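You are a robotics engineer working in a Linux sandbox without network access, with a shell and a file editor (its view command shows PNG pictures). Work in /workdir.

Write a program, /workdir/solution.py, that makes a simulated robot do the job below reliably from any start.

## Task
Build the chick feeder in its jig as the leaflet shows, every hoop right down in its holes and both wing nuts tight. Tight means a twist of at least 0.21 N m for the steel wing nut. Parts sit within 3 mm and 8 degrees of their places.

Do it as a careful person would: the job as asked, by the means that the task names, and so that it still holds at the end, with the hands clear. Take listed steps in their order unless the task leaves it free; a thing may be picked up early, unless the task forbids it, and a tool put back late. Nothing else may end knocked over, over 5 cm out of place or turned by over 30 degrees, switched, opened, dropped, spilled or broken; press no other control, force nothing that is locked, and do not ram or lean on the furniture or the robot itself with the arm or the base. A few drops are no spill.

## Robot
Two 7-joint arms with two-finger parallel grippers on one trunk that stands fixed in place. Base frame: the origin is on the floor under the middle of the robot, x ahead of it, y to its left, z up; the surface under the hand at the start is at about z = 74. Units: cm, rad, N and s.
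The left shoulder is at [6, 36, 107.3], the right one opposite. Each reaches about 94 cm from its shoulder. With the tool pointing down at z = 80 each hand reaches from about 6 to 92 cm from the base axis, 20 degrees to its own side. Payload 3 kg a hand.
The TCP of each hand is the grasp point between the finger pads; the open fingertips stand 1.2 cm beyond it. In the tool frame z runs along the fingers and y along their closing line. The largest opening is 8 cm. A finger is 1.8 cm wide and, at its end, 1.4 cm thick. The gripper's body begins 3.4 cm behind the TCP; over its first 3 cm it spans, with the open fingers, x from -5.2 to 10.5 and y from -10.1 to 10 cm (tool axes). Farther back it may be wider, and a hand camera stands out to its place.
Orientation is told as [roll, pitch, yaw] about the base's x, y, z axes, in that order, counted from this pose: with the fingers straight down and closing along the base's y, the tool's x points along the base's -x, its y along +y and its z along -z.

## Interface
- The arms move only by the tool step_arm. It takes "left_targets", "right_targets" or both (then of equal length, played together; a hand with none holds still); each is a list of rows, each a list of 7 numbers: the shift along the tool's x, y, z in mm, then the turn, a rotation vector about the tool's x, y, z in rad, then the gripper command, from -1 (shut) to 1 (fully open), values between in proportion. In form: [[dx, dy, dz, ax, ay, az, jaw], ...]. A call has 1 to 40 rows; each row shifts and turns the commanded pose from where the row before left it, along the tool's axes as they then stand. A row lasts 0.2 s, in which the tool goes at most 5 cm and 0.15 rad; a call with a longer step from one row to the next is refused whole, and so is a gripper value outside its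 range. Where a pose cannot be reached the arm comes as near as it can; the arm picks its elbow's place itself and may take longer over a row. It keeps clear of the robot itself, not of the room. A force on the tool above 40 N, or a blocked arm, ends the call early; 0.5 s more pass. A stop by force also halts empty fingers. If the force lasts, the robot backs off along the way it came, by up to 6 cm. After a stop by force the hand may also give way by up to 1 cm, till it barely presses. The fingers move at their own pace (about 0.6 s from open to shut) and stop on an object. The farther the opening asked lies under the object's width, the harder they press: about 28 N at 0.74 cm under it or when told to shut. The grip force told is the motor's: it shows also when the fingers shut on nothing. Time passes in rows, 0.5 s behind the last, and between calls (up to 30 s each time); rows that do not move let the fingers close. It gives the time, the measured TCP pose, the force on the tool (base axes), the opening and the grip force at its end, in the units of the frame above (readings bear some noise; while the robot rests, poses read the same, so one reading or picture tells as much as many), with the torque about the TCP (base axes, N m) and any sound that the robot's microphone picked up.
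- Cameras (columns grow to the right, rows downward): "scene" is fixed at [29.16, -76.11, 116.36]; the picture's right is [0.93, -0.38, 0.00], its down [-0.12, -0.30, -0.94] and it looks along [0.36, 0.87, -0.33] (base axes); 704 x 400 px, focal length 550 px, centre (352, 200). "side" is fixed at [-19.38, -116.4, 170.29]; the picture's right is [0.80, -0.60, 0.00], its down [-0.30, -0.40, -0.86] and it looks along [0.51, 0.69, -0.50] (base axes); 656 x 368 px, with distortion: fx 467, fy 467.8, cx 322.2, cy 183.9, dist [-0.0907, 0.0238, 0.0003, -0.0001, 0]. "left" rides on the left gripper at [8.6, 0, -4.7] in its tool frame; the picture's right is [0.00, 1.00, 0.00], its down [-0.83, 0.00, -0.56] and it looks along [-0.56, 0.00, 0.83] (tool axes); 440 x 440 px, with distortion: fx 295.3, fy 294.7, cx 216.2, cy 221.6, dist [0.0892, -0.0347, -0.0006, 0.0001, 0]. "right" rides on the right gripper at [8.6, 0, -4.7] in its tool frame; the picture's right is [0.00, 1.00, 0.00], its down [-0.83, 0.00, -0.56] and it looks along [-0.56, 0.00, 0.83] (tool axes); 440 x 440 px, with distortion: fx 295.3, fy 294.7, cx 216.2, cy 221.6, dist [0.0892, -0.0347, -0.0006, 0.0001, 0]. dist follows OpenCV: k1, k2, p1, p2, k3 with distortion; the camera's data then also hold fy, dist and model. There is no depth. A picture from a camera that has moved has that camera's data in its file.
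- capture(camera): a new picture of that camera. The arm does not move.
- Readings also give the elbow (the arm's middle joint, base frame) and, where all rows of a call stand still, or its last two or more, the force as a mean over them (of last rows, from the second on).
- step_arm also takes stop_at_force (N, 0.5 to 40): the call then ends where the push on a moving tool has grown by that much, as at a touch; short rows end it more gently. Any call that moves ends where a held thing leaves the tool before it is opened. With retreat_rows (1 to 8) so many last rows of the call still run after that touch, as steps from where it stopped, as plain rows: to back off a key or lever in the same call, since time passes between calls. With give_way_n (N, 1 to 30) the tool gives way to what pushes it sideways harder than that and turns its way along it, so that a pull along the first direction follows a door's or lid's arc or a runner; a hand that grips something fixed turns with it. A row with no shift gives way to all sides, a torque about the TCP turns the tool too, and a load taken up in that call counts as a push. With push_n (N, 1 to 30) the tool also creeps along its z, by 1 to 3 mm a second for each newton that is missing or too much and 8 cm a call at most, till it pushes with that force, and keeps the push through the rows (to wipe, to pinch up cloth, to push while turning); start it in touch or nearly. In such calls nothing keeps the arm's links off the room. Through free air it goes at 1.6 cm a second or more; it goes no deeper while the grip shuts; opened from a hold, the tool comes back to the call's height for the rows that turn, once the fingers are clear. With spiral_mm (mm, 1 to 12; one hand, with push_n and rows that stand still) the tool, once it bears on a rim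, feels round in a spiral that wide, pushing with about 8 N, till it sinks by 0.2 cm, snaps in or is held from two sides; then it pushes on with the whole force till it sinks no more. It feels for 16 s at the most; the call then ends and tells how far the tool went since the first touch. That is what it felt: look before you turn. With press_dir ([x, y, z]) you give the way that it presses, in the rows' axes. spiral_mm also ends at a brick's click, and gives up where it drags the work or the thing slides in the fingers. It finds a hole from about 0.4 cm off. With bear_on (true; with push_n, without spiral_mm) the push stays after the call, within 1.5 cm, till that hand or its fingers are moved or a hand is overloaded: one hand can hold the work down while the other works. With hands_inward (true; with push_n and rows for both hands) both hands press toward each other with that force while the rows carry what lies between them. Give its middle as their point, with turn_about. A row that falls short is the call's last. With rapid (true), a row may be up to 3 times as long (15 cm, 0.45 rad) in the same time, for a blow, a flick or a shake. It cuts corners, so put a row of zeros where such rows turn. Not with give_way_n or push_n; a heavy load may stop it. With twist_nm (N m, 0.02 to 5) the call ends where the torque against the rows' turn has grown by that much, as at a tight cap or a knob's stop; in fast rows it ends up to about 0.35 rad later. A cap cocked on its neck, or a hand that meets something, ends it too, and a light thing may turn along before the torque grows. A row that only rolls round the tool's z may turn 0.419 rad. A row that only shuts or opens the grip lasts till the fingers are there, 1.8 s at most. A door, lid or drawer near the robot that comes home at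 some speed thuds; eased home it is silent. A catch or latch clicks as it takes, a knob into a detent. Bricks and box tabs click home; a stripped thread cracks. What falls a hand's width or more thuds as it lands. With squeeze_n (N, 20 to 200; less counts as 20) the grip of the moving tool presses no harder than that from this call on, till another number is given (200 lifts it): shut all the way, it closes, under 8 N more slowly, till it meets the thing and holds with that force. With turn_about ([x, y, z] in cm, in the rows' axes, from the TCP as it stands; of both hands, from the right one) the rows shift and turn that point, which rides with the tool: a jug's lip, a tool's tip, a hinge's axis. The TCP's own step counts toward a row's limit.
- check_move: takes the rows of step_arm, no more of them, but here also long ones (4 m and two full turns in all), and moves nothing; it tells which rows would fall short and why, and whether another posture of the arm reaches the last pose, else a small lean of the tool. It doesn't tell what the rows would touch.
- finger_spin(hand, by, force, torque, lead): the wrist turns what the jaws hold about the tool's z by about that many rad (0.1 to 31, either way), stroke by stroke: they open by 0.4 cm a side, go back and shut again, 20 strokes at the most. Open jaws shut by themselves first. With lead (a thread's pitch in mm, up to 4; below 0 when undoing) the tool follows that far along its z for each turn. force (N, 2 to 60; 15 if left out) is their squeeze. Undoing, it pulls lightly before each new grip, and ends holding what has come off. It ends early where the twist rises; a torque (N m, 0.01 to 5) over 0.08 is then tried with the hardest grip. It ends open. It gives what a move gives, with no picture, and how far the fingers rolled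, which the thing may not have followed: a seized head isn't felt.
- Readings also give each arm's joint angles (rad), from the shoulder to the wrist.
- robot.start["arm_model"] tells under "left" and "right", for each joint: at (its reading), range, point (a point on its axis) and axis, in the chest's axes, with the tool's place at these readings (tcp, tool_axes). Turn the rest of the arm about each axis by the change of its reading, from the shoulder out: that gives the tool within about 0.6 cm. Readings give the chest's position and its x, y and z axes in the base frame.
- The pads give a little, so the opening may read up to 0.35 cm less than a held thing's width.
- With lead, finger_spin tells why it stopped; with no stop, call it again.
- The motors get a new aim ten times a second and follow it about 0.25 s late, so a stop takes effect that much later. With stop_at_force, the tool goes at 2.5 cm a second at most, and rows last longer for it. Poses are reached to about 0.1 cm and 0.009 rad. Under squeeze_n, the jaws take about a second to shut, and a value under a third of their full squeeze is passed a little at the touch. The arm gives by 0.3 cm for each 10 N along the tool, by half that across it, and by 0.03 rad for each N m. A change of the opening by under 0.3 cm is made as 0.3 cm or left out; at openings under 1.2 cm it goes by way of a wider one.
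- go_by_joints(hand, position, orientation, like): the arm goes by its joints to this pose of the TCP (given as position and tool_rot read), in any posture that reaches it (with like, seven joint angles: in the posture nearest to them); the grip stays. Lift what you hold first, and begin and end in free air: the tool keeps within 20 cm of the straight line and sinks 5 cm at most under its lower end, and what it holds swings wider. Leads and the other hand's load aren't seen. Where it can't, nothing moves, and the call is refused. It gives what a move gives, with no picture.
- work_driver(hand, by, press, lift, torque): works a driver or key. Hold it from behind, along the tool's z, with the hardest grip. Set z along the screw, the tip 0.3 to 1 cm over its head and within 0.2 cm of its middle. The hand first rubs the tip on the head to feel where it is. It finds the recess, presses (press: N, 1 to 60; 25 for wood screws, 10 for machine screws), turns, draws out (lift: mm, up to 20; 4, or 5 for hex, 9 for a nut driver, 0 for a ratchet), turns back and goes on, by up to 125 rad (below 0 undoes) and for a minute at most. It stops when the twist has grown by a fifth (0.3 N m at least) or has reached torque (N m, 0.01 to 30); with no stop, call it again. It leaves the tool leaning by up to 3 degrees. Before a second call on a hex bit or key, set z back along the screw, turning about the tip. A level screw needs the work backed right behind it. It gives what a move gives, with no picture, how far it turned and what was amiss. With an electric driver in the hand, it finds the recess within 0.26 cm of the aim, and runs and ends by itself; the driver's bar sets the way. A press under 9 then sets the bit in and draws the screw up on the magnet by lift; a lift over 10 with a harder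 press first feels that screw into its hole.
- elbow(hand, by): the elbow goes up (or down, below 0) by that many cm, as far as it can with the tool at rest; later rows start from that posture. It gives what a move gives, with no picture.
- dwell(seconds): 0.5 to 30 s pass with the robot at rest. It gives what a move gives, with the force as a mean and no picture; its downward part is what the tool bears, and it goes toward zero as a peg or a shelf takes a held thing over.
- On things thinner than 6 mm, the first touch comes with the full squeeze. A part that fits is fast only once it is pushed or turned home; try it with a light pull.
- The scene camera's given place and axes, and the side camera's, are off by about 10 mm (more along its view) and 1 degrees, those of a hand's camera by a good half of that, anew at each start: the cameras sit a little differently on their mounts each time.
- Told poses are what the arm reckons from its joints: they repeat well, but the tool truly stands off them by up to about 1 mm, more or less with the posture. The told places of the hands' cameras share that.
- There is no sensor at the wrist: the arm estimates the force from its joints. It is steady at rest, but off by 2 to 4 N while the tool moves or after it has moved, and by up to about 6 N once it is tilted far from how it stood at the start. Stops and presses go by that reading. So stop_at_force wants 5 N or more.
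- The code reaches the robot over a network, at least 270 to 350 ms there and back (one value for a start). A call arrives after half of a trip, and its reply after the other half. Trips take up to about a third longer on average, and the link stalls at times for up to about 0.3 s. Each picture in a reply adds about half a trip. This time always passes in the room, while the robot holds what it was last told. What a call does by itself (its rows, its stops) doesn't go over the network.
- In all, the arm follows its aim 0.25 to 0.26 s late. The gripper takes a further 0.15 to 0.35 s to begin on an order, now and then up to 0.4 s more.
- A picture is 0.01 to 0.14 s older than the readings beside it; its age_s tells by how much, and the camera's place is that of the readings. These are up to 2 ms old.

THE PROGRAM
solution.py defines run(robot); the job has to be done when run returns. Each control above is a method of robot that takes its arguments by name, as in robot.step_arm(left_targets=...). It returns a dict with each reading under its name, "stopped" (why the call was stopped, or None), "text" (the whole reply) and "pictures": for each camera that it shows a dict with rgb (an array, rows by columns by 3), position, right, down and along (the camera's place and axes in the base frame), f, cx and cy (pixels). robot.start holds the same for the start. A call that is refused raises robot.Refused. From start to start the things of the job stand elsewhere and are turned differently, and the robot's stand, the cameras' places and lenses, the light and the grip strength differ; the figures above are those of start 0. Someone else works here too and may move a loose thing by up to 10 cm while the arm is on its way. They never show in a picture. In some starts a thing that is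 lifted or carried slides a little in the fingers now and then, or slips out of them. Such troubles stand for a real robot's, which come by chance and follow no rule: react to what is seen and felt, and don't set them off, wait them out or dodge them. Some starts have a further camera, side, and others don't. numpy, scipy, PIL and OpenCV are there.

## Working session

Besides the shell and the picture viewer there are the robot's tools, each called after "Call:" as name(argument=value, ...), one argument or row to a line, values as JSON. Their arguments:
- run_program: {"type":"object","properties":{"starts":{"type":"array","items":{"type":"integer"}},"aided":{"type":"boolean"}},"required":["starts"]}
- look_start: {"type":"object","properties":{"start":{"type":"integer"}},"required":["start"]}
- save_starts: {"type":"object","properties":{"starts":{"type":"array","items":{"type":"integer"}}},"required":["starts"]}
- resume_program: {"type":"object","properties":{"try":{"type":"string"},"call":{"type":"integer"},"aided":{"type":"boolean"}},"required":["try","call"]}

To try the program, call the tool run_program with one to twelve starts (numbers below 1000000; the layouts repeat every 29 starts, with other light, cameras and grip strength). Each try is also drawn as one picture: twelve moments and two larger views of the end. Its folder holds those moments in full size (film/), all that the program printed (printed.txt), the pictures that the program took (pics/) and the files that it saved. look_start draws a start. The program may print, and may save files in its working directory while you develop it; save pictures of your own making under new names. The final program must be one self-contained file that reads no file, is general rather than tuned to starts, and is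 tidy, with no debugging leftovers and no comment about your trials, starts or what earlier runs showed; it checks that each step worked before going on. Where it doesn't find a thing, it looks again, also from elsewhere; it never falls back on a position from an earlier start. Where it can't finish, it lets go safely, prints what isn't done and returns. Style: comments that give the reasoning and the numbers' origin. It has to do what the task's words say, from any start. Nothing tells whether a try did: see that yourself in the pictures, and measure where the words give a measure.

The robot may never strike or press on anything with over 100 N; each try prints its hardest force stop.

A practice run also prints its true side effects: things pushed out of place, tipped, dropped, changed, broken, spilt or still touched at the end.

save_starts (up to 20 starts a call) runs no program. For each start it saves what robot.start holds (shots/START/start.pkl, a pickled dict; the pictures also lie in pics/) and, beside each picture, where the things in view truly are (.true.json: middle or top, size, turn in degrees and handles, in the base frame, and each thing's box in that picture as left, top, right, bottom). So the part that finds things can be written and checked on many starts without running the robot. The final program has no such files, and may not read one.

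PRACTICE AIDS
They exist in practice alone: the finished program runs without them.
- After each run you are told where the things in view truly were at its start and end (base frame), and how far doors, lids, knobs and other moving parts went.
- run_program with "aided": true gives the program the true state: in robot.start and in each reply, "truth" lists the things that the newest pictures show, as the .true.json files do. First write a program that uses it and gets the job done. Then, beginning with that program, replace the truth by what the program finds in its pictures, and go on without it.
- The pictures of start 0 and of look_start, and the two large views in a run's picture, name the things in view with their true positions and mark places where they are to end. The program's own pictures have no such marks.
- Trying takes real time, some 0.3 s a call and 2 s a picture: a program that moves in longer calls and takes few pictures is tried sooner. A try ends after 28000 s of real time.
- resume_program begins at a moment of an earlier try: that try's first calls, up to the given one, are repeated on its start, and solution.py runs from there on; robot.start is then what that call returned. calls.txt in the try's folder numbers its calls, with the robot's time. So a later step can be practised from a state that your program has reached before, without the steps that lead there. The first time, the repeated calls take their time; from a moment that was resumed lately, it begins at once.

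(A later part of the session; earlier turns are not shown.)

Call:
run_program(
  starts=[136,137,138,139,140,141,142,143,144,145,146,147],
  aided=true,
)

```text
start 136: the program ran to its end; ended at 1854 s after 954 calls; force stops 1, the hardest at 40 N; side effects: none; picture: runs/038_start136/film.png
truly, at the start (base frame, cm): trough partition middle [53.7, 36.7, 77.2], turned -107.0 degrees; trough partition middle [52.5, 32.9, 77.2], turned -107.0 degrees; wire hoop middle [81.8, 28.6, 77.5], turned -98.0 degrees; wire hoop middle [81.4, 25.4, 77.5], turned -98.0 degrees; wire hoop middle [81.0, 22.2, 77.5], turned -98.0 degrees; wire hoop middle [80.5, 19.0, 77.5], turned -98.0 degrees; wire hoop middle [80.1, 15.8, 77.5], turned -98.0 degrees; wire hoop middle [79.7, 12.8, 77.5], turned -98.0 degrees; wire hoop middle [79.2, 9.5, 77.5], turned -98.0 degrees; wire hoop middle [78.8, 6.4, 77.5], turned -98.0 degrees; fork bracket middle [53.3, -9.6, 80.2], turned -146.0 degrees; fork bracket middle [50.7, -29.9, 80.2], turned 138.0 degrees; red spinner bar middle [82.6, -13.8, 74.8], turned -90.0 degrees; steel wing nut middle [73.4, -16.7, 74.7], turned -76.0 degrees; steel wing nut middle [72.0, -5.3, 74.7], turned -100.0 degrees; feeder trough middle [64.0, 3.0, 77.3], turned -90.0 degrees
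truly, at the end (base frame, cm): trough partition middle [64.2, -2.5, 78.1], turned -90.0 degrees; trough partition middle [64.1, 8.7, 78.1], turned -90.0 degrees; wire hoop middle [64.0, 12.8, 80.9], turned -90.0 degrees; wire hoop middle [64.1, 10.2, 80.9], turned -90.0 degrees; wire hoop middle [64.0, 7.1, 80.9], turned -90.0 degrees; wire hoop middle [64.1, 4.4, 80.9], turned -90.0 degrees; wire hoop middle [64.1, 1.8, 80.9], turned -90.0 degrees; wire hoop middle [64.1, -1.2, 80.9], turned -90.0 degrees; wire hoop middle [64.1, -4.0, 80.9], turned -90.0 degrees; wire hoop middle [64.1, -6.8, 80.9], turned -90.0 degrees; fork bracket middle [64.1, -12.3, 81.7], turned -88.0 degrees; fork bracket middle [64.1, 18.4, 81.7], turned 91.0 degrees; red spinner bar middle [64.2, 3.1, 86.5], turned -90.0 degrees; steel wing nut middle [64.1, -13.5, 76.7], turned -57.0 degrees; steel wing nut middle [64.1, 19.7, 76.7], turned 116.0 degrees; partition block middle [53.2, 34.8, 75.0], turned -107.0 degrees
the nut slipped out of the jaws: looking again
  at [44.5  6.4 77.6] t 190.4
the bar slipped out of the jaws: looking again
  at [ 82.6 -13.7  94.2] t 1804.0
the chick feeder is built
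[0, 2, 1, 1, 2, 1, 0, 1] 1853.0

start 137: the program ran to its end; ended at 2084 s after 1056 calls; force stops 0; side effects: none; picture: runs/038_start137/film.png
truly, at the start (base frame, cm): trough partition middle [58.3, 34.3, 77.2], turned -75.0 degrees; trough partition middle [59.3, 30.5, 77.2], turned -75.0 degrees; wire hoop middle [76.5, 30.8, 77.5], turned -87.0 degrees; wire hoop middle [76.7, 27.5, 77.5], turned -87.0 degrees; wire hoop middle [76.8, 24.3, 77.5], turned -87.0 degrees; wire hoop middle [77.0, 21.1, 77.5], turned -87.0 degrees; wire hoop middle [77.1, 17.9, 77.5], turned -87.0 degrees; wire hoop middle [77.3, 14.8, 77.5], turned -87.0 degrees; wire hoop middle [77.4, 11.5, 77.5], turned -87.0 degrees; wire hoop middle [77.6, 8.4, 77.5], turned -87.0 degrees; fork bracket middle [65.3, -30.3, 80.2], turned -99.0 degrees; fork bracket middle [45.5, -30.5, 80.2], turned -155.0 degrees; red spinner bar middle [82.8, -15.9, 74.8], turned -90.0 degrees; steel wing nut middle [72.4, -17.2, 74.7], turned -60.0 degrees; steel wing nut middle [74.4, -27.7, 74.7], turned 98.0 degrees; partition block middle [58.8, 32.4, 75.0], turned -75.0 degrees
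truly, at the end (base frame, cm): trough partition middle [64.0, 3.7, 78.1], turned -90.0 degrees; trough partition middle [64.1, -7.5, 78.1], turned -90.0 degrees; wire hoop middle [64.0, 2.4, 80.9], turned -90.0 degrees; wire hoop middle [64.0, -0.4, 80.9], turned -90.0 degrees; wire hoop middle [64.0, -3.2, 80.9], turned -90.0 degrees; wire hoop middle [64.1, -6.0, 80.9], turned -90.0 degrees; wire hoop middle [64.1, -8.8, 80.9], turned -90.0 degrees; wire hoop middle [64.1, -11.6, 80.9], turned 90.0 degrees; fork bracket middle [64.0, -17.3, 81.7], turned -88.0 degrees; fork bracket middle [64.1, 13.4, 81.7], turned 91.0 degrees; red spinner bar middle [64.1, -1.9, 86.5], turned -90.0 degrees; steel wing nut middle [64.1, 14.7, 76.7], turned -47.0 degrees; steel wing nut middle [64.1, -18.5, 76.7], turned -43.0 degrees; partition block middle [58.8, 32.5, 75.0], turned -75.0 degrees; rusty burner middle [66.5, -60.0, 75.9], turned -90.0 degrees
the chick feeder is built
[1, 1, 2, 1, 1, 1, 2, 2] 2083.2

start 138: the program ran to its end; ended at 366 s after 199 calls; force stops 0; side effects: none; picture: runs/038_start138/film.png
truly, at the start (base frame, cm): trough partition middle [47.7, 16.4, 77.2], turned -66.0 degrees; trough partition middle [49.3, 12.7, 77.2], turned -66.0 degrees; wire hoop middle [77.3, 14.8, 77.5], turned -107.0 degrees; wire hoop middle [76.3, 11.6, 77.5], turned -107.0 degrees; wire hoop middle [75.4, 8.6, 77.5], turned -107.0 degrees; wire hoop middle [74.5, 5.5, 77.5], turned -107.0 degrees; wire hoop middle [73.5, 2.4, 77.5], turned -107.0 degrees; wire hoop middle [72.6, -0.5, 77.5], turned -107.0 degrees; wire hoop middle [71.7, -3.7, 77.5], turned -107.0 degrees; wire hoop middle [70.8, -6.6, 77.5], turned -107.0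 degrees; fork bracket middle [49.2, -31.6, 80.2], turned -72.0 degrees; fork bracket middle [62.8, -39.2, 80.2], turned 106.0 degrees; red spinner bar middle [81.2, -28.9, 74.8], turned 93.0 degrees; steel wing nut middle [68.1, -22.6, 74.7], turned -123.0 degrees; steel wing nut middle [75.1, -27.3, 74.7], turned -20.0 degrees; feeder trough middle [59.0, -12.0, 77.3], turned -90.0 degrees
truly, at the end (base frame, cm): trough partition middle [47.7, 16.4, 77.2], turned -66.0 degrees; trough partition middle [49.3, 12.7, 77.2], turned -66.0 degrees; wire hoop middle [77.3, 14.8, 77.5], turned -107.0 degrees; wire hoop middle [76.3, 11.6, 77.5], turned -107.0 degrees; wire hoop middle [75.4, 8.6, 77.5], turned -107.0 degrees; wire hoop middle [74.5, 5.5, 77.5], turned -107.0 degrees; wire hoop middle [73.5, 2.4, 77.5], turned -107.0 degrees; wire hoop middle [72.6, -0.5, 77.5], turned -107.0 degrees; wire hoop middle [71.7, -3.7, 77.5], turned -107.0 degrees; wire hoop middle [70.8, -6.6, 77.5], turned -107.0 degrees; fork bracket middle [49.2, -31.6, 80.2], turned -72.0 degrees; fork bracket middle [62.8, -39.2, 80.2], turned 106.0 degrees; red spinner bar middle [81.2, -28.9, 74.8], turned 93.0 degrees; steel wing nut middle [40.0, -13.1, 75.0], turned -19.0 degrees; steel wing nut middle [60.4, -11.2, 76.4], turned 96.0 degrees; partition block middle [48.5, 14.6, 75.0], turned -66.0 degrees
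the nut slipped out of the jaws: looking again
  at [ 74.5 -25.9  85. ] t 219.8
the nut slipped out of the jaws: looking again
  at [52.9 -8.7 84.6] t 266.6
the nut is not to be found.  Not done: standing the wing nuts up, partition 1, partition 2, hoop 1, hoop 2, hoop 3, hoop 4, hoop 5, hoop 6, hoop 7, hoop 8, bracket 1, bracket 2, left wing nut, right wing nut, setting the hoops upright, spinner bar
[1, 1, 1, 1, 1, 1, 1, 1] 365.0

start 139: the program ran to its end; ended at 1910 s after 968 calls; force stops 0; side effects: none; picture: runs/038_start139/film.png
truly, at the start (base frame, cm): trough partition middle [54.4, 18.4, 77.2], turned -80.0 degrees; trough partition middle [55.1, 14.4, 77.2], turned -80.0 degrees; wire hoop middle [77.6, 15.3, 77.5], turned -93.0 degrees; wire hoop middle [77.4, 12.0, 77.5], turned -93.0 degrees; wire hoop middle [77.3, 8.8, 77.5], turned -93.0 degrees; wire hoop middle [77.1, 5.7, 77.5], turned -93.0 degrees; wire hoop middle [76.9, 2.5, 77.5], turned -93.0 degrees; wire hoop middle [76.7, -0.6, 77.5], turned -93.0 degrees; wire hoop middle [76.5, -3.9, 77.5], turned -93.0 degrees; wire hoop middle [76.4, -7.0, 77.5], turned -93.0 degrees; fork bracket middle [56.3, -35.5, 80.2], turned -160.0 degrees; fork bracket middle [72.0, -36.4, 80.2], turned 122.0 degrees; red spinner bar middle [78.0, -28.0, 74.8], turned -90.0 degrees; steel wing nut middle [69.2, -25.4, 74.7], turned 74.0 degrees; steel wing nut middle [73.8, -20.2, 74.7], turned -78.0 degrees; feeder trough middle [59.0, -12.0, 77.3], turned -90.0 degrees
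truly, at the end (base frame, cm): trough partition middle [59.1, -6.3, 78.1], turned -90.0 degrees; trough partition middle [59.1, -17.5, 78.1], turned -90.0 degrees; wire hoop middle [59.1, -2.2, 80.9], turned -90.0 degrees; wire hoop middle [59.1, -5.0, 80.9], turned -90.0 degrees; wire hoop middle [59.1, -7.8, 80.9], turned -90.0 degrees; wire hoop middle [59.2, -10.6, 80.9], turned -90.0 degrees; wire hoop middle [59.1, -13.4, 80.9], turned -90.0 degrees; wire hoop middle [59.1, -16.2, 80.9], turned -90.0 degrees; wire hoop middle [59.1, -19.1, 80.9], turned -90.0 degrees; wire hoop middle [59.2, -21.8, 80.9], turned -90.0 degrees; fork bracket middle [59.1, -27.2, 81.7], turned -88.0 degrees; fork bracket middle [59.2, 3.4, 81.7], turned 93.0 degrees; red spinner bar middle [59.2, -11.9, 86.5], turned -90.0 degrees; steel wing nut middle [59.1, -28.5, 76.7], turned -56.0 degrees; steel wing nut middle [59.1, 4.7, 76.7], turned -58.0 degrees; partition block middle [54.8, 16.3, 75.0], turned -80.0 degrees
the chick feeder is built
[1, 1, 1, 1, 0, 0, 2, 0] 1909.2

start 140: the program ran to its end; ended at 2037 s after 1093 calls; force stops 0; side effects: none; picture: runs/038_start140/film.png
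truly, at the start (base frame, cm): trough partition middle [50.1, 24.7, 77.2], turned -97.0 degrees; trough partition middle [49.6, 20.7, 77.2], turned -97.0 degrees; wire hoop middle [77.2, 17.9, 77.5], turned -88.0 degrees; wire hoop middle [77.3, 14.6, 77.5], turned -88.0 degrees; wire hoop middle [77.4, 11.4, 77.5], turned -88.0 degrees; wire hoop middle [77.5, 8.2, 77.5], turned -88.0 degrees; wire hoop middle [77.6, 5.0, 77.5], turned -88.0 degrees; wire hoop middle [77.6, 1.9, 77.5], turned -88.0 degrees; wire hoop middle [77.7, -1.4, 77.5], turned -88.0 degrees; wire hoop middle [77.8, -4.5, 77.5], turned -88.0 degrees; fork bracket middle [63.2, -36.4, 80.2], turned 57.0 degrees; fork bracket middle [48.4, -23.5, 80.2], turned -54.0 degrees; red spinner bar middle [81.2, -21.5, 74.8], turned -89.0 degrees; steel wing nut middle [73.5, -13.7, 74.7], turned 66.0 degrees; steel wing nut middle [70.2, -25.2, 74.7], turned -116.0 degrees; feeder trough middle [59.0, -7.0, 77.3], turned -90.0 degrees
truly, at the end (base frame, cm): trough partition middle [59.0, -1.3, 78.1], turned -90.0 degrees; trough partition middle [59.0, -12.6, 78.1], turned -90.0 degrees; wire hoop middle [59.1, 2.7, 80.9], turned -90.0 degrees; wire hoop middle [59.1, -0.1, 80.9], turned -90.0 degrees; wire hoop middle [59.0, -2.9, 80.9], turned -90.0 degrees; wire hoop middle [59.0, -5.7, 80.9], turned -90.0 degrees; wire hoop middle [59.1, -8.5, 80.9], turned -90.0 degrees; wire hoop middle [59.1, -11.3, 80.9], turned -90.0 degrees; wire hoop middle [59.0, -14.1, 80.9], turned -90.0 degrees; wire hoop middle [59.1, -16.5, 80.9], turned -90.0 degrees; fork bracket middle [59.1, 8.5, 81.7], turned 91.0 degrees; fork bracket middle [58.9, -22.3, 81.7], turned -89.0 degrees; red spinner bar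 middle [58.9, -6.1, 86.5], turned -91.0 degrees; steel wing nut middle [59.1, 9.6, 76.7], turned -64.0 degrees; steel wing nut middle [59.0, -23.6, 76.7], turned 116.0 degrees; partition block middle [49.9, 22.7, 75.0], turned -96.0 degrees
the partition slipped out of the jaws: looking again
  at [49.6 20.7 88.5] t 316.1
the partition is not where it was: looking again
  at [50.1 24.8 79.7] t 324.4
the chick feeder is built
[1, 2, 0, 2, 0, 1, 0, 8] 2036.2

start 141: the program ran to its end; ended at 1851 s after 965 calls; force stops 0; side effects: none; picture: runs/038_start141/film.png
truly, at the start (base frame, cm): trough partition middle [54.2, 21.9, 77.2], turned -125.0 degrees; trough partition middle [51.9, 18.6, 77.2], turned -125.0 degrees; wire hoop middle [75.7, 18.7, 77.5], turned -88.0 degrees; wire hoop middle [75.8, 15.4, 77.5], turned -88.0 degrees; wire hoop middle [75.9, 12.2, 77.5], turned -88.0 degrees; wire hoop middle [76.1, 9.0, 77.5], turned -88.0 degrees; wire hoop middle [76.2, 5.9, 77.5], turned -88.0 degrees; wire hoop middle [76.3, 2.8, 77.5], turned -88.0 degrees; wire hoop middle [76.4, -0.5, 77.5], turned -88.0 degrees; wire hoop middle [76.5, -3.6, 77.5], turned -88.0 degrees; fork bracket middle [39.6, -25.7, 80.2], turned 159.0 degrees; fork bracket middle [53.4, -5.2, 80.2], turned -178.0 degrees; red spinner bar middle [80.9, -26.3, 74.8], turned -88.0 degrees; steel wing nut middle [75.3, -16.6, 74.7], turned -84.0 degrees; steel wing nut middle [65.2, -32.2, 74.7], turned -82.0 degrees; feeder trough middle [64.0, -7.0, 77.3], turned -90.0 degrees
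truly, at the end (base frame, cm): trough partition middle [64.1, -12.5, 78.1], turned -90.0 degrees; trough partition middle [64.1, -1.3, 78.1], turned 90.0 degrees; wire hoop middle [64.0, 2.8, 80.9], turned -90.0 degrees; wire hoop middle [64.0, -0.1, 80.9], turned -90.0 degrees; wire hoop middle [64.1, -2.8, 80.9], turned -90.0 degrees; wire hoop middle [64.1, -5.6, 80.9], turned -90.0 degrees; wire hoop middle [64.1, -8.4, 80.9], turned -90.0 degrees; wire hoop middle [64.1, -11.2, 80.9], turned 90.0 degrees; wire hoop middle [64.1, -14.0, 80.9], turned 90.0 degrees; wire hoop middle [64.1, -16.8, 80.9], turned 90.0 degrees; fork bracket middle [64.2, 8.4, 81.7], turned 91.0 degrees; fork bracket middle [64.0, -22.2, 81.7], turned -89.0 degrees; red spinner bar middle [64.1, -7.0, 86.5], turned -91.0 degrees; steel wing nut middle [64.1, 9.7, 76.7], turned -61.0 degrees; steel wing nut middle [64.1, -23.5, 76.7], turned -63.0 degrees; partition block middle [53.1, 20.3, 75.0], turned -125.0 degrees
the chick feeder is built
[1, 2, 1, 0, 0, 1, 0, 0] 1850.7

start 142: the program ran to its end; ended at 2167 s after 1092 calls; force stops 0; side effects: none; picture: runs/038_start142/film.png
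truly, at the start (base frame, cm): trough partition middle [61.6, 31.3, 77.2], turned -91.0 degrees; trough partition middle [61.5, 27.3, 77.2], turned -91.0 degrees; wire hoop middle [73.0, 29.7, 77.5], turned -84.0 degrees; wire hoop middle [73.4, 26.5, 77.5], turned -84.0 degrees; wire hoop middle [73.7, 23.3, 77.5], turned -84.0 degrees; wire hoop middle [74.0, 20.1, 77.5], turned -84.0 degrees; wire hoop middle [74.4, 16.9, 77.5], turned -84.0 degrees; wire hoop middle [74.7, 13.8, 77.5], turned -84.0 degrees; wire hoop middle [75.0, 10.5, 77.5], turned -84.0 degrees; wire hoop middle [75.3, 7.5, 77.5], turned -84.0 degrees; fork bracket middle [45.8, 4.9, 80.2], turned -160.0 degrees; fork bracket middle [65.8, -28.7, 80.2], turned -17.0 degrees; red spinner bar middle [77.5, -12.6, 74.8], turned -89.0 degrees; steel wing nut middle [68.9, -0.5, 74.7], turned -95.0 degrees; steel wing nut middle [70.8, -9.3, 74.7], turned -163.0 degrees; feeder trough middle [59.0, 3.0, 77.3], turned -90.0 degrees
truly, at the end (base frame, cm): trough partition middle [59.0, 8.8, 78.1], turned 90.0 degrees; trough partition middle [59.1, -2.4, 78.1], turned -90.0 degrees; wire hoop middle [59.0, 12.8, 80.9], turned -90.0 degrees; wire hoop middle [59.0, 10.0, 80.9], turned -90.0 degrees; wire hoop middle [59.0, 7.2, 80.9], turned -90.0 degrees; wire hoop middle [59.1, 4.4, 80.9], turned -90.0 degrees; wire hoop middle [59.1, 1.6, 80.9], turned -90.0 degrees; wire hoop middle [59.1, -1.2, 80.9], turned -90.0 degrees; wire hoop middle [59.0, -4.0, 80.9], turned -90.0 degrees; wire hoop middle [59.0, -6.8, 80.9], turned -90.0 degrees; fork bracket middle [59.1, 18.5, 81.7], turned 92.0 degrees; fork bracket middle [59.1, -12.3, 81.7], turned -88.0 degrees; red spinner bar middle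 [59.0, 3.1, 86.5], turned -90.0 degrees; steel wing nut middle [59.1, 19.7, 76.7], turned -55.0 degrees; steel wing nut middle [59.1, -13.5, 76.7], turned 119.0 degrees; rusty burner middle [61.5, -55.0, 75.9], turned -90.0 degrees
the nut slipped out of the jaws: looking again
  at [ 52.5 -21.1  82.6] t 1220.6
the nut slipped out of the jaws: looking again
  at [ 40.7 -22.   77.3] t 1337.5
the bar slipped out of the jaws: looking again
  at [ 77.6 -12.6  88.3] t 2101.7
the chick feeder is built
[1, 1, 2, 2, 1, 1, 1, 1] 2166.0

start 143: the program ran to its end; ended at 1126 s after 638 calls; force stops 0; side effects: none; picture: runs/038_start143/film.png
truly, at the start (base frame, cm): trough partition middle [62.7, 13.1, 77.2], turned -80.0 degrees; trough partition middle [63.4, 9.2, 77.2], turned -80.0 degrees; wire hoop middle [78.4, 11.5, 77.5], turned -95.0 degrees; wire hoop middle [78.1, 8.2, 77.5], turned -95.0 degrees; wire hoop middle [77.9, 5.1, 77.5], turned -95.0 degrees; wire hoop middle [77.6, 1.9, 77.5], turned -95.0 degrees; wire hoop middle [77.3, -1.3, 77.5], turned -95.0 degrees; wire hoop middle [77.1, -4.4, 77.5], turned -95.0 degrees; wire hoop middle [76.8, -7.7, 77.5], turned -95.0 degrees; wire hoop middle [76.6, -10.8, 77.5], turned -95.0 degrees; fork bracket middle [72.8, -43.1, 80.2], turned 63.0 degrees; fork bracket middle [53.5, -41.3, 80.2], turned 90.0 degrees; red spinner bar middle [84.1, -35.0, 74.8], turned -87.0 degrees; steel wing nut middle [78.2, -24.8, 74.7], turned -37.0 degrees; steel wing nut middle [73.7, -29.9, 74.7], turned 166.0 degrees; partition block middle [63.0, 11.2, 75.0], turned -80.0 degrees
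truly, at the end (base frame, cm): trough partition middle [64.0, -11.4, 78.1], turned -90.0 degrees; trough partition middle [64.0, -22.5, 78.1], turned -90.0 degrees; wire hoop middle [63.9, -7.0, 80.9], turned -90.0 degrees; wire hoop middle [63.9, -9.8, 80.9], turned -90.0 degrees; wire hoop middle [64.0, -12.6, 80.9], turned -90.0 degrees; wire hoop middle [63.9, -15.4, 80.9], turned -90.0 degrees; wire hoop middle [46.2, -2.6, 74.2], turned 90.0 degrees; wire hoop middle [63.9, -18.3, 80.9], turned -91.0 degrees; wire hoop middle [63.9, -21.0, 80.9], turned -90.0 degrees; wire hoop middle [64.0, -23.8, 80.9], turned -90.0 degrees; fork bracket middle [72.8, -43.1, 80.2], turned 63.0 degrees; fork bracket middle [53.5, -41.3, 80.2], turned 90.0 degrees; red spinner bar middle [84.1, -35.0, 74.8], turned -87.0 degrees; steel wing nut middle [45.0, -13.2, 75.0], turned 8.0 degrees; steel wing nut middle [45.1, -28.0, 75.0], turned 0.0 degrees; feeder trough middle [63.9, -17.0, 77.3], turned -90.0 degrees
the nut is not where it was: looking again
  at [ 73.5 -30.9  74.7] t 177.5
the nut was not between the jaws: looking again
  at [ 76.4 -37.2  74.6] t 214.3
the hoop would not go into its place: looking again
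  at [46.   0.  80.1] t 952.0
  at [77.5  0.2 74. ] t 1107.5
  at [77.4  0.3 74. ] t 1116.9
there is no hoop left to be seen.  Not done: hoop 8, bracket 1, bracket 2, left wing nut, right wing nut, setting the hoops upright, spinner bar
[1, 2, 2, 2, 90, 2, 2, 3] 1125.6

start 144: the program ran to its end; ended at 1969 s after 1045 calls; force stops 0; side effects: none; picture: runs/038_start144/film.png
truly, at the start (base frame, cm): trough partition middle [58.5, 19.0, 77.2], turned -113.0 degrees; trough partition middle [56.9, 15.3, 77.2], turned -113.0 degrees; wire hoop middle [80.8, 31.6, 77.5], turned -87.0 degrees; wire hoop middle [81.0, 28.3, 77.5], turned -87.0 degrees; wire hoop middle [81.2, 25.1, 77.5], turned -87.0 degrees; wire hoop middle [81.3, 21.9, 77.5], turned -87.0 degrees; wire hoop middle [81.5, 18.7, 77.5], turned -87.0 degrees; wire hoop middle [81.7, 15.6, 77.5], turned -87.0 degrees; wire hoop middle [81.9, 12.3, 77.5], turned -87.0 degrees; wire hoop middle [82.1, 9.2, 77.5], turned -87.0 degrees; fork bracket middle [62.2, -29.3, 80.2], turned -136.0 degrees; fork bracket middle [50.3, -17.8, 80.2], turned -126.0 degrees; red spinner bar middle [87.3, -24.6, 74.8], turned -106.0 degrees; steel wing nut middle [78.8, -5.4, 74.7], turned 7.0 degrees; steel wing nut middle [77.7, -16.2, 74.7], turned -151.0 degrees; partition block middle [57.7, 17.2, 75.0], turned -113.0 degrees
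truly, at the end (base frame, cm): trough partition middle [69.1, -7.5, 78.1], turned -90.0 degrees; trough partition middle [69.2, 3.7, 78.1], turned -90.0 degrees; wire hoop middle [69.0, 7.8, 80.9], turned -90.0 degrees; wire hoop middle [69.0, 5.0, 80.9], turned -90.0 degrees; wire hoop middle [69.1, 2.2, 80.9], turned -90.0 degrees; wire hoop middle [69.0, -0.6, 80.9], turned -90.0 degrees; wire hoop middle [69.1, -3.4, 80.9], turned -90.0 degrees; wire hoop middle [69.0, -6.2, 80.9], turned -90.0 degrees; wire hoop middle [69.0, -9.0, 80.9], turned -90.0 degrees; wire hoop middle [69.1, -11.8, 80.9], turned -90.0 degrees; fork bracket middle [69.0, -17.3, 81.7], turned -88.0 degrees; fork bracket middle [69.1, 13.4, 81.7], turned 89.0 degrees; red spinner bar middle [69.0, -2.0, 86.5], turned -90.0 degrees; steel wing nut middle [69.1, 14.7, 76.7], turned 117.0 degrees; steel wing nut middle [69.1, -18.5, 76.7], turned -52.0 degrees; partition block middle [57.7, 17.1, 75.0], turned -113.0 degrees
the chick feeder is built
[0, 1, 1, 1, 0, 0, 1, 1] 1968.9

start 145: the program ran to its end; ended at 2537 s after 1307 calls; force stops 0; side effects: none; picture: runs/038_start145/film.png
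truly, at the start (base frame, cm): trough partition middle [52.9, 24.0, 77.2], turned -100.0 degrees; trough partition middle [52.2, 20.1, 77.2], turned -100.0 degrees; wire hoop middle [82.2, 28.4, 77.5], turned -91.0 degrees; wire hoop middle [82.1, 25.1, 77.5], turned -91.0 degrees; wire hoop middle [82.0, 21.9, 77.5], turned -91.0 degrees; wire hoop middle [82.0, 18.7, 77.5], turned -91.0 degrees; wire hoop middle [81.9, 15.5, 77.5], turned -91.0 degrees; wire hoop middle [81.8, 12.4, 77.5], turned -91.0 degrees; wire hoop middle [81.8, 9.1, 77.5], turned -91.0 degrees; wire hoop middle [81.7, 6.0, 77.5], turned -91.0 degrees; fork bracket middle [48.6, -26.8, 80.2], turned 18.0 degrees; fork bracket middle [61.9, -33.5, 80.2], turned -109.0 degrees; red spinner bar middle [82.6, -13.4, 74.8], turned -93.0 degrees; steel wing nut middle [72.2, -2.3, 75.0], turned -84.0 degrees; steel wing nut middle [71.8, -13.7, 74.7], turned 79.0 degrees; feeder trough middle [64.0, -2.0, 77.3], turned -90.0 degrees
truly, at the end (base frame, cm): trough partition middle [64.1, 3.7, 78.1], turned -90.0 degrees; trough partition middle [64.1, -7.5, 78.1], turned -90.0 degrees; wire hoop middle [64.0, 7.7, 80.9], turned -90.0 degrees; wire hoop middle [64.0, 4.9, 80.9], turned -90.0 degrees; wire hoop middle [64.0, 2.1, 80.9], turned -90.0 degrees; wire hoop middle [64.1, -0.7, 80.9], turned -90.0 degrees; wire hoop middle [64.1, -3.4, 80.9], turned -90.0 degrees; wire hoop middle [64.1, -6.3, 80.9], turned -90.0 degrees; wire hoop middle [64.1, -9.1, 80.9], turned -90.0 degrees; wire hoop middle [64.1, -11.8, 80.9], turned -90.0 degrees; fork bracket middle [64.1, 13.4, 81.7], turned 92.0 degrees; fork bracket middle [64.0, -17.4, 81.7], turned -86.0 degrees; red spinner bar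 middle [64.0, -1.9, 86.5], turned 89.0 degrees; steel wing nut middle [64.0, 14.7, 76.7], turned 136.0 degrees; steel wing nut middle [64.1, -18.5, 76.7], turned -45.0 degrees; partition block middle [52.6, 22.1, 75.0], turned -100.0 degrees
the nut slipped out of the jaws: looking again
  at [ 39.2 -13.5  76.3] t 1348.5
the bar would not go into its place: looking again
  at [ 40.  -41.9  75.1] t 2474.3
the chick feeder is built
[2, 1, 2, 1, 1, 2, 1, 0] 2536.4

start 146: the program ran to its end; ended at 2298 s after 1187 calls; force stops 1, the hardest at 40 N; side effects: none; picture: runs/038_start146/film.png
truly, at the start (base frame, cm): trough partition middle [51.3, 15.6, 77.2], turned -100.0 degrees; trough partition middle [50.6, 11.7, 77.2], turned -100.0 degrees; wire hoop middle [75.8, 7.0, 77.5], turned -89.0 degrees; wire hoop middle [75.8, 3.7, 77.5], turned -89.0 degrees; wire hoop middle [75.9, 0.5, 77.5], turned -89.0 degrees; wire hoop middle [76.0, -2.7, 77.5], turned -89.0 degrees; wire hoop middle [76.1, -5.9, 77.5], turned -89.0 degrees; wire hoop middle [76.2, -9.0, 77.5], turned -89.0 degrees; wire hoop middle [76.2, -12.3, 77.5], turned -89.0 degrees; wire hoop middle [76.3, -15.4, 77.5], turned -89.0 degrees; fork bracket middle [51.3, -38.7, 80.2], turned -86.0 degrees; fork bracket middle [62.4, -48.1, 80.2], turned -7.0 degrees; red spinner bar middle [84.1, -35.3, 74.8], turned 14.0 degrees; steel wing nut middle [67.3, -11.5, 74.7], turned 170.0 degrees; steel wing nut middle [71.4, -22.2, 74.7], turned 14.0 degrees; partition block middle [50.9, 13.7, 75.0], turned -100.0 degrees
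truly, at the end (base frame, cm): trough partition middle [59.2, -6.2, 78.1], turned -90.0 degrees; trough partition middle [59.1, -17.5, 78.1], turned -90.0 degrees; wire hoop middle [59.1, -2.0, 80.9], turned -90.0 degrees; wire hoop middle [59.0, -5.0, 80.9], turned -90.0 degrees; wire hoop middle [59.1, -7.8, 80.9], turned -90.0 degrees; wire hoop middle [59.2, -10.6, 80.9], turned -90.0 degrees; wire hoop middle [59.2, -13.4, 80.9], turned -90.0 degrees; wire hoop middle [59.2, -16.2, 80.9], turned -90.0 degrees; wire hoop middle [59.2, -19.0, 80.9], turned -90.0 degrees; wire hoop middle [59.2, -21.8, 80.9], turned -90.0 degrees; fork bracket middle [58.9, -27.3, 81.7], turned -85.0 degrees; fork bracket middle [58.9, 3.4, 81.7], turned 88.0 degrees; red spinner bar middle [58.8, -11.9, 86.5], turned 90.0 degrees; steel wing nut middle [59.1, 4.7, 76.7], turned -50.0 degrees; steel wing nut middle [59.1, -28.5, 76.7], turned -45.0 degrees; partition block middle [51.0, 13.7, 75.0], turned -100.0 degrees
the chick feeder is built
[2, 1, 2, 0, 0, 0, 1, 1] 2297.4

start 147: the program ran to its end; ended at 2014 s after 1014 calls; force stops 0; side effects: none; picture: runs/038_start147/film.png
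truly, at the start (base frame, cm): trough partition middle [58.3, 29.9, 77.2], turned -89.0 degrees; trough partition middle [58.3, 25.9, 77.2], turned -89.0 degrees; wire hoop middle [73.5, 24.0, 77.5], turned -95.0 degrees; wire hoop middle [73.3, 20.7, 77.5], turned -95.0 degrees; wire hoop middle [73.0, 17.5, 77.5], turned -95.0 degrees; wire hoop middle [72.7, 14.3, 77.5], turned -95.0 degrees; wire hoop middle [72.5, 11.1, 77.5], turned -95.0 degrees; wire hoop middle [72.2, 8.1, 77.5], turned -95.0 degrees; wire hoop middle [72.0, 4.8, 77.5], turned -95.0 degrees; wire hoop middle [71.7, 1.7, 77.5], turned -95.0 degrees; fork bracket middle [38.2, -25.6, 80.2], turned 153.0 degrees; fork bracket middle [44.3, -12.5, 80.2], turned 135.0 degrees; red spinner bar middle [77.6, -15.9, 74.8], turned 89.0 degrees; steel wing nut middle [68.3, -7.5, 74.7], turned -33.0 degrees; steel wing nut middle [71.9, -15.5, 75.0], turned -129.0 degrees; partition block middle [58.3, 28.0, 75.0], turned -89.0 degrees
truly, at the end (base frame, cm): trough partition middle [59.1, 3.7, 78.1], turned -90.0 degrees; trough partition middle [59.2, -7.5, 78.1], turned -90.0 degrees; wire hoop middle [59.0, 7.8, 80.9], turned -90.0 degrees; wire hoop middle [59.0, 5.0, 80.9], turned -90.0 degrees; wire hoop middle [59.0, 2.2, 80.9], turned -90.0 degrees; wire hoop middle [59.0, -0.6, 80.9], turned -90.0 degrees; wire hoop middle [59.0, -3.4, 80.9], turned -90.0 degrees; wire hoop middle [59.1, -6.2, 80.9], turned -90.0 degrees; wire hoop middle [59.1, -9.0, 80.9], turned -90.0 degrees; wire hoop middle [59.2, -11.8, 80.9], turned -90.0 degrees; fork bracket middle [59.0, -17.3, 81.7], turned -87.0 degrees; fork bracket middle [59.1, 13.5, 81.7], turned 91.0 degrees; red spinner bar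 middle [59.1, -1.9, 86.5], turned 90.0 degrees; steel wing nut middle [59.1, 14.7, 76.7], turned -58.0 degrees; steel wing nut middle [59.1, -18.5, 76.7], turned 124.0 degrees; partition block middle [58.3, 28.2, 75.0], turned -89.0 degrees
the chick feeder is built
[1, 1, 2, 0, 1, 1, 0, 0] 2012.9
```

```bash
cd /workdir && ls && wc -l src/*.py && ls runs | tail -15
```

```text
__pycache__
dev
pics
runs
shots
solution.py
src
src_v1
src_v2
src_v3
src_v4
src_v5
start0
   117 src/10_base.py
   117 src/20_view.py
   144 src/25_edges.py
   151 src/30_hand.py
   140 src/35_parts.py
   129 src/40_trough.py
   132 src/50_bench.py
   219 src/55_search.py
   538 src/60_handle.py
   249 src/70_nuts.py
    93 src/90_run.py
  2029 total
037_start131
037_start133
037_start135
038_start136
038_start137
038_start138
038_start139
038_start140
038_start141
038_start142
038_start143
038_start144
038_start145
038_start146
038_start147
```

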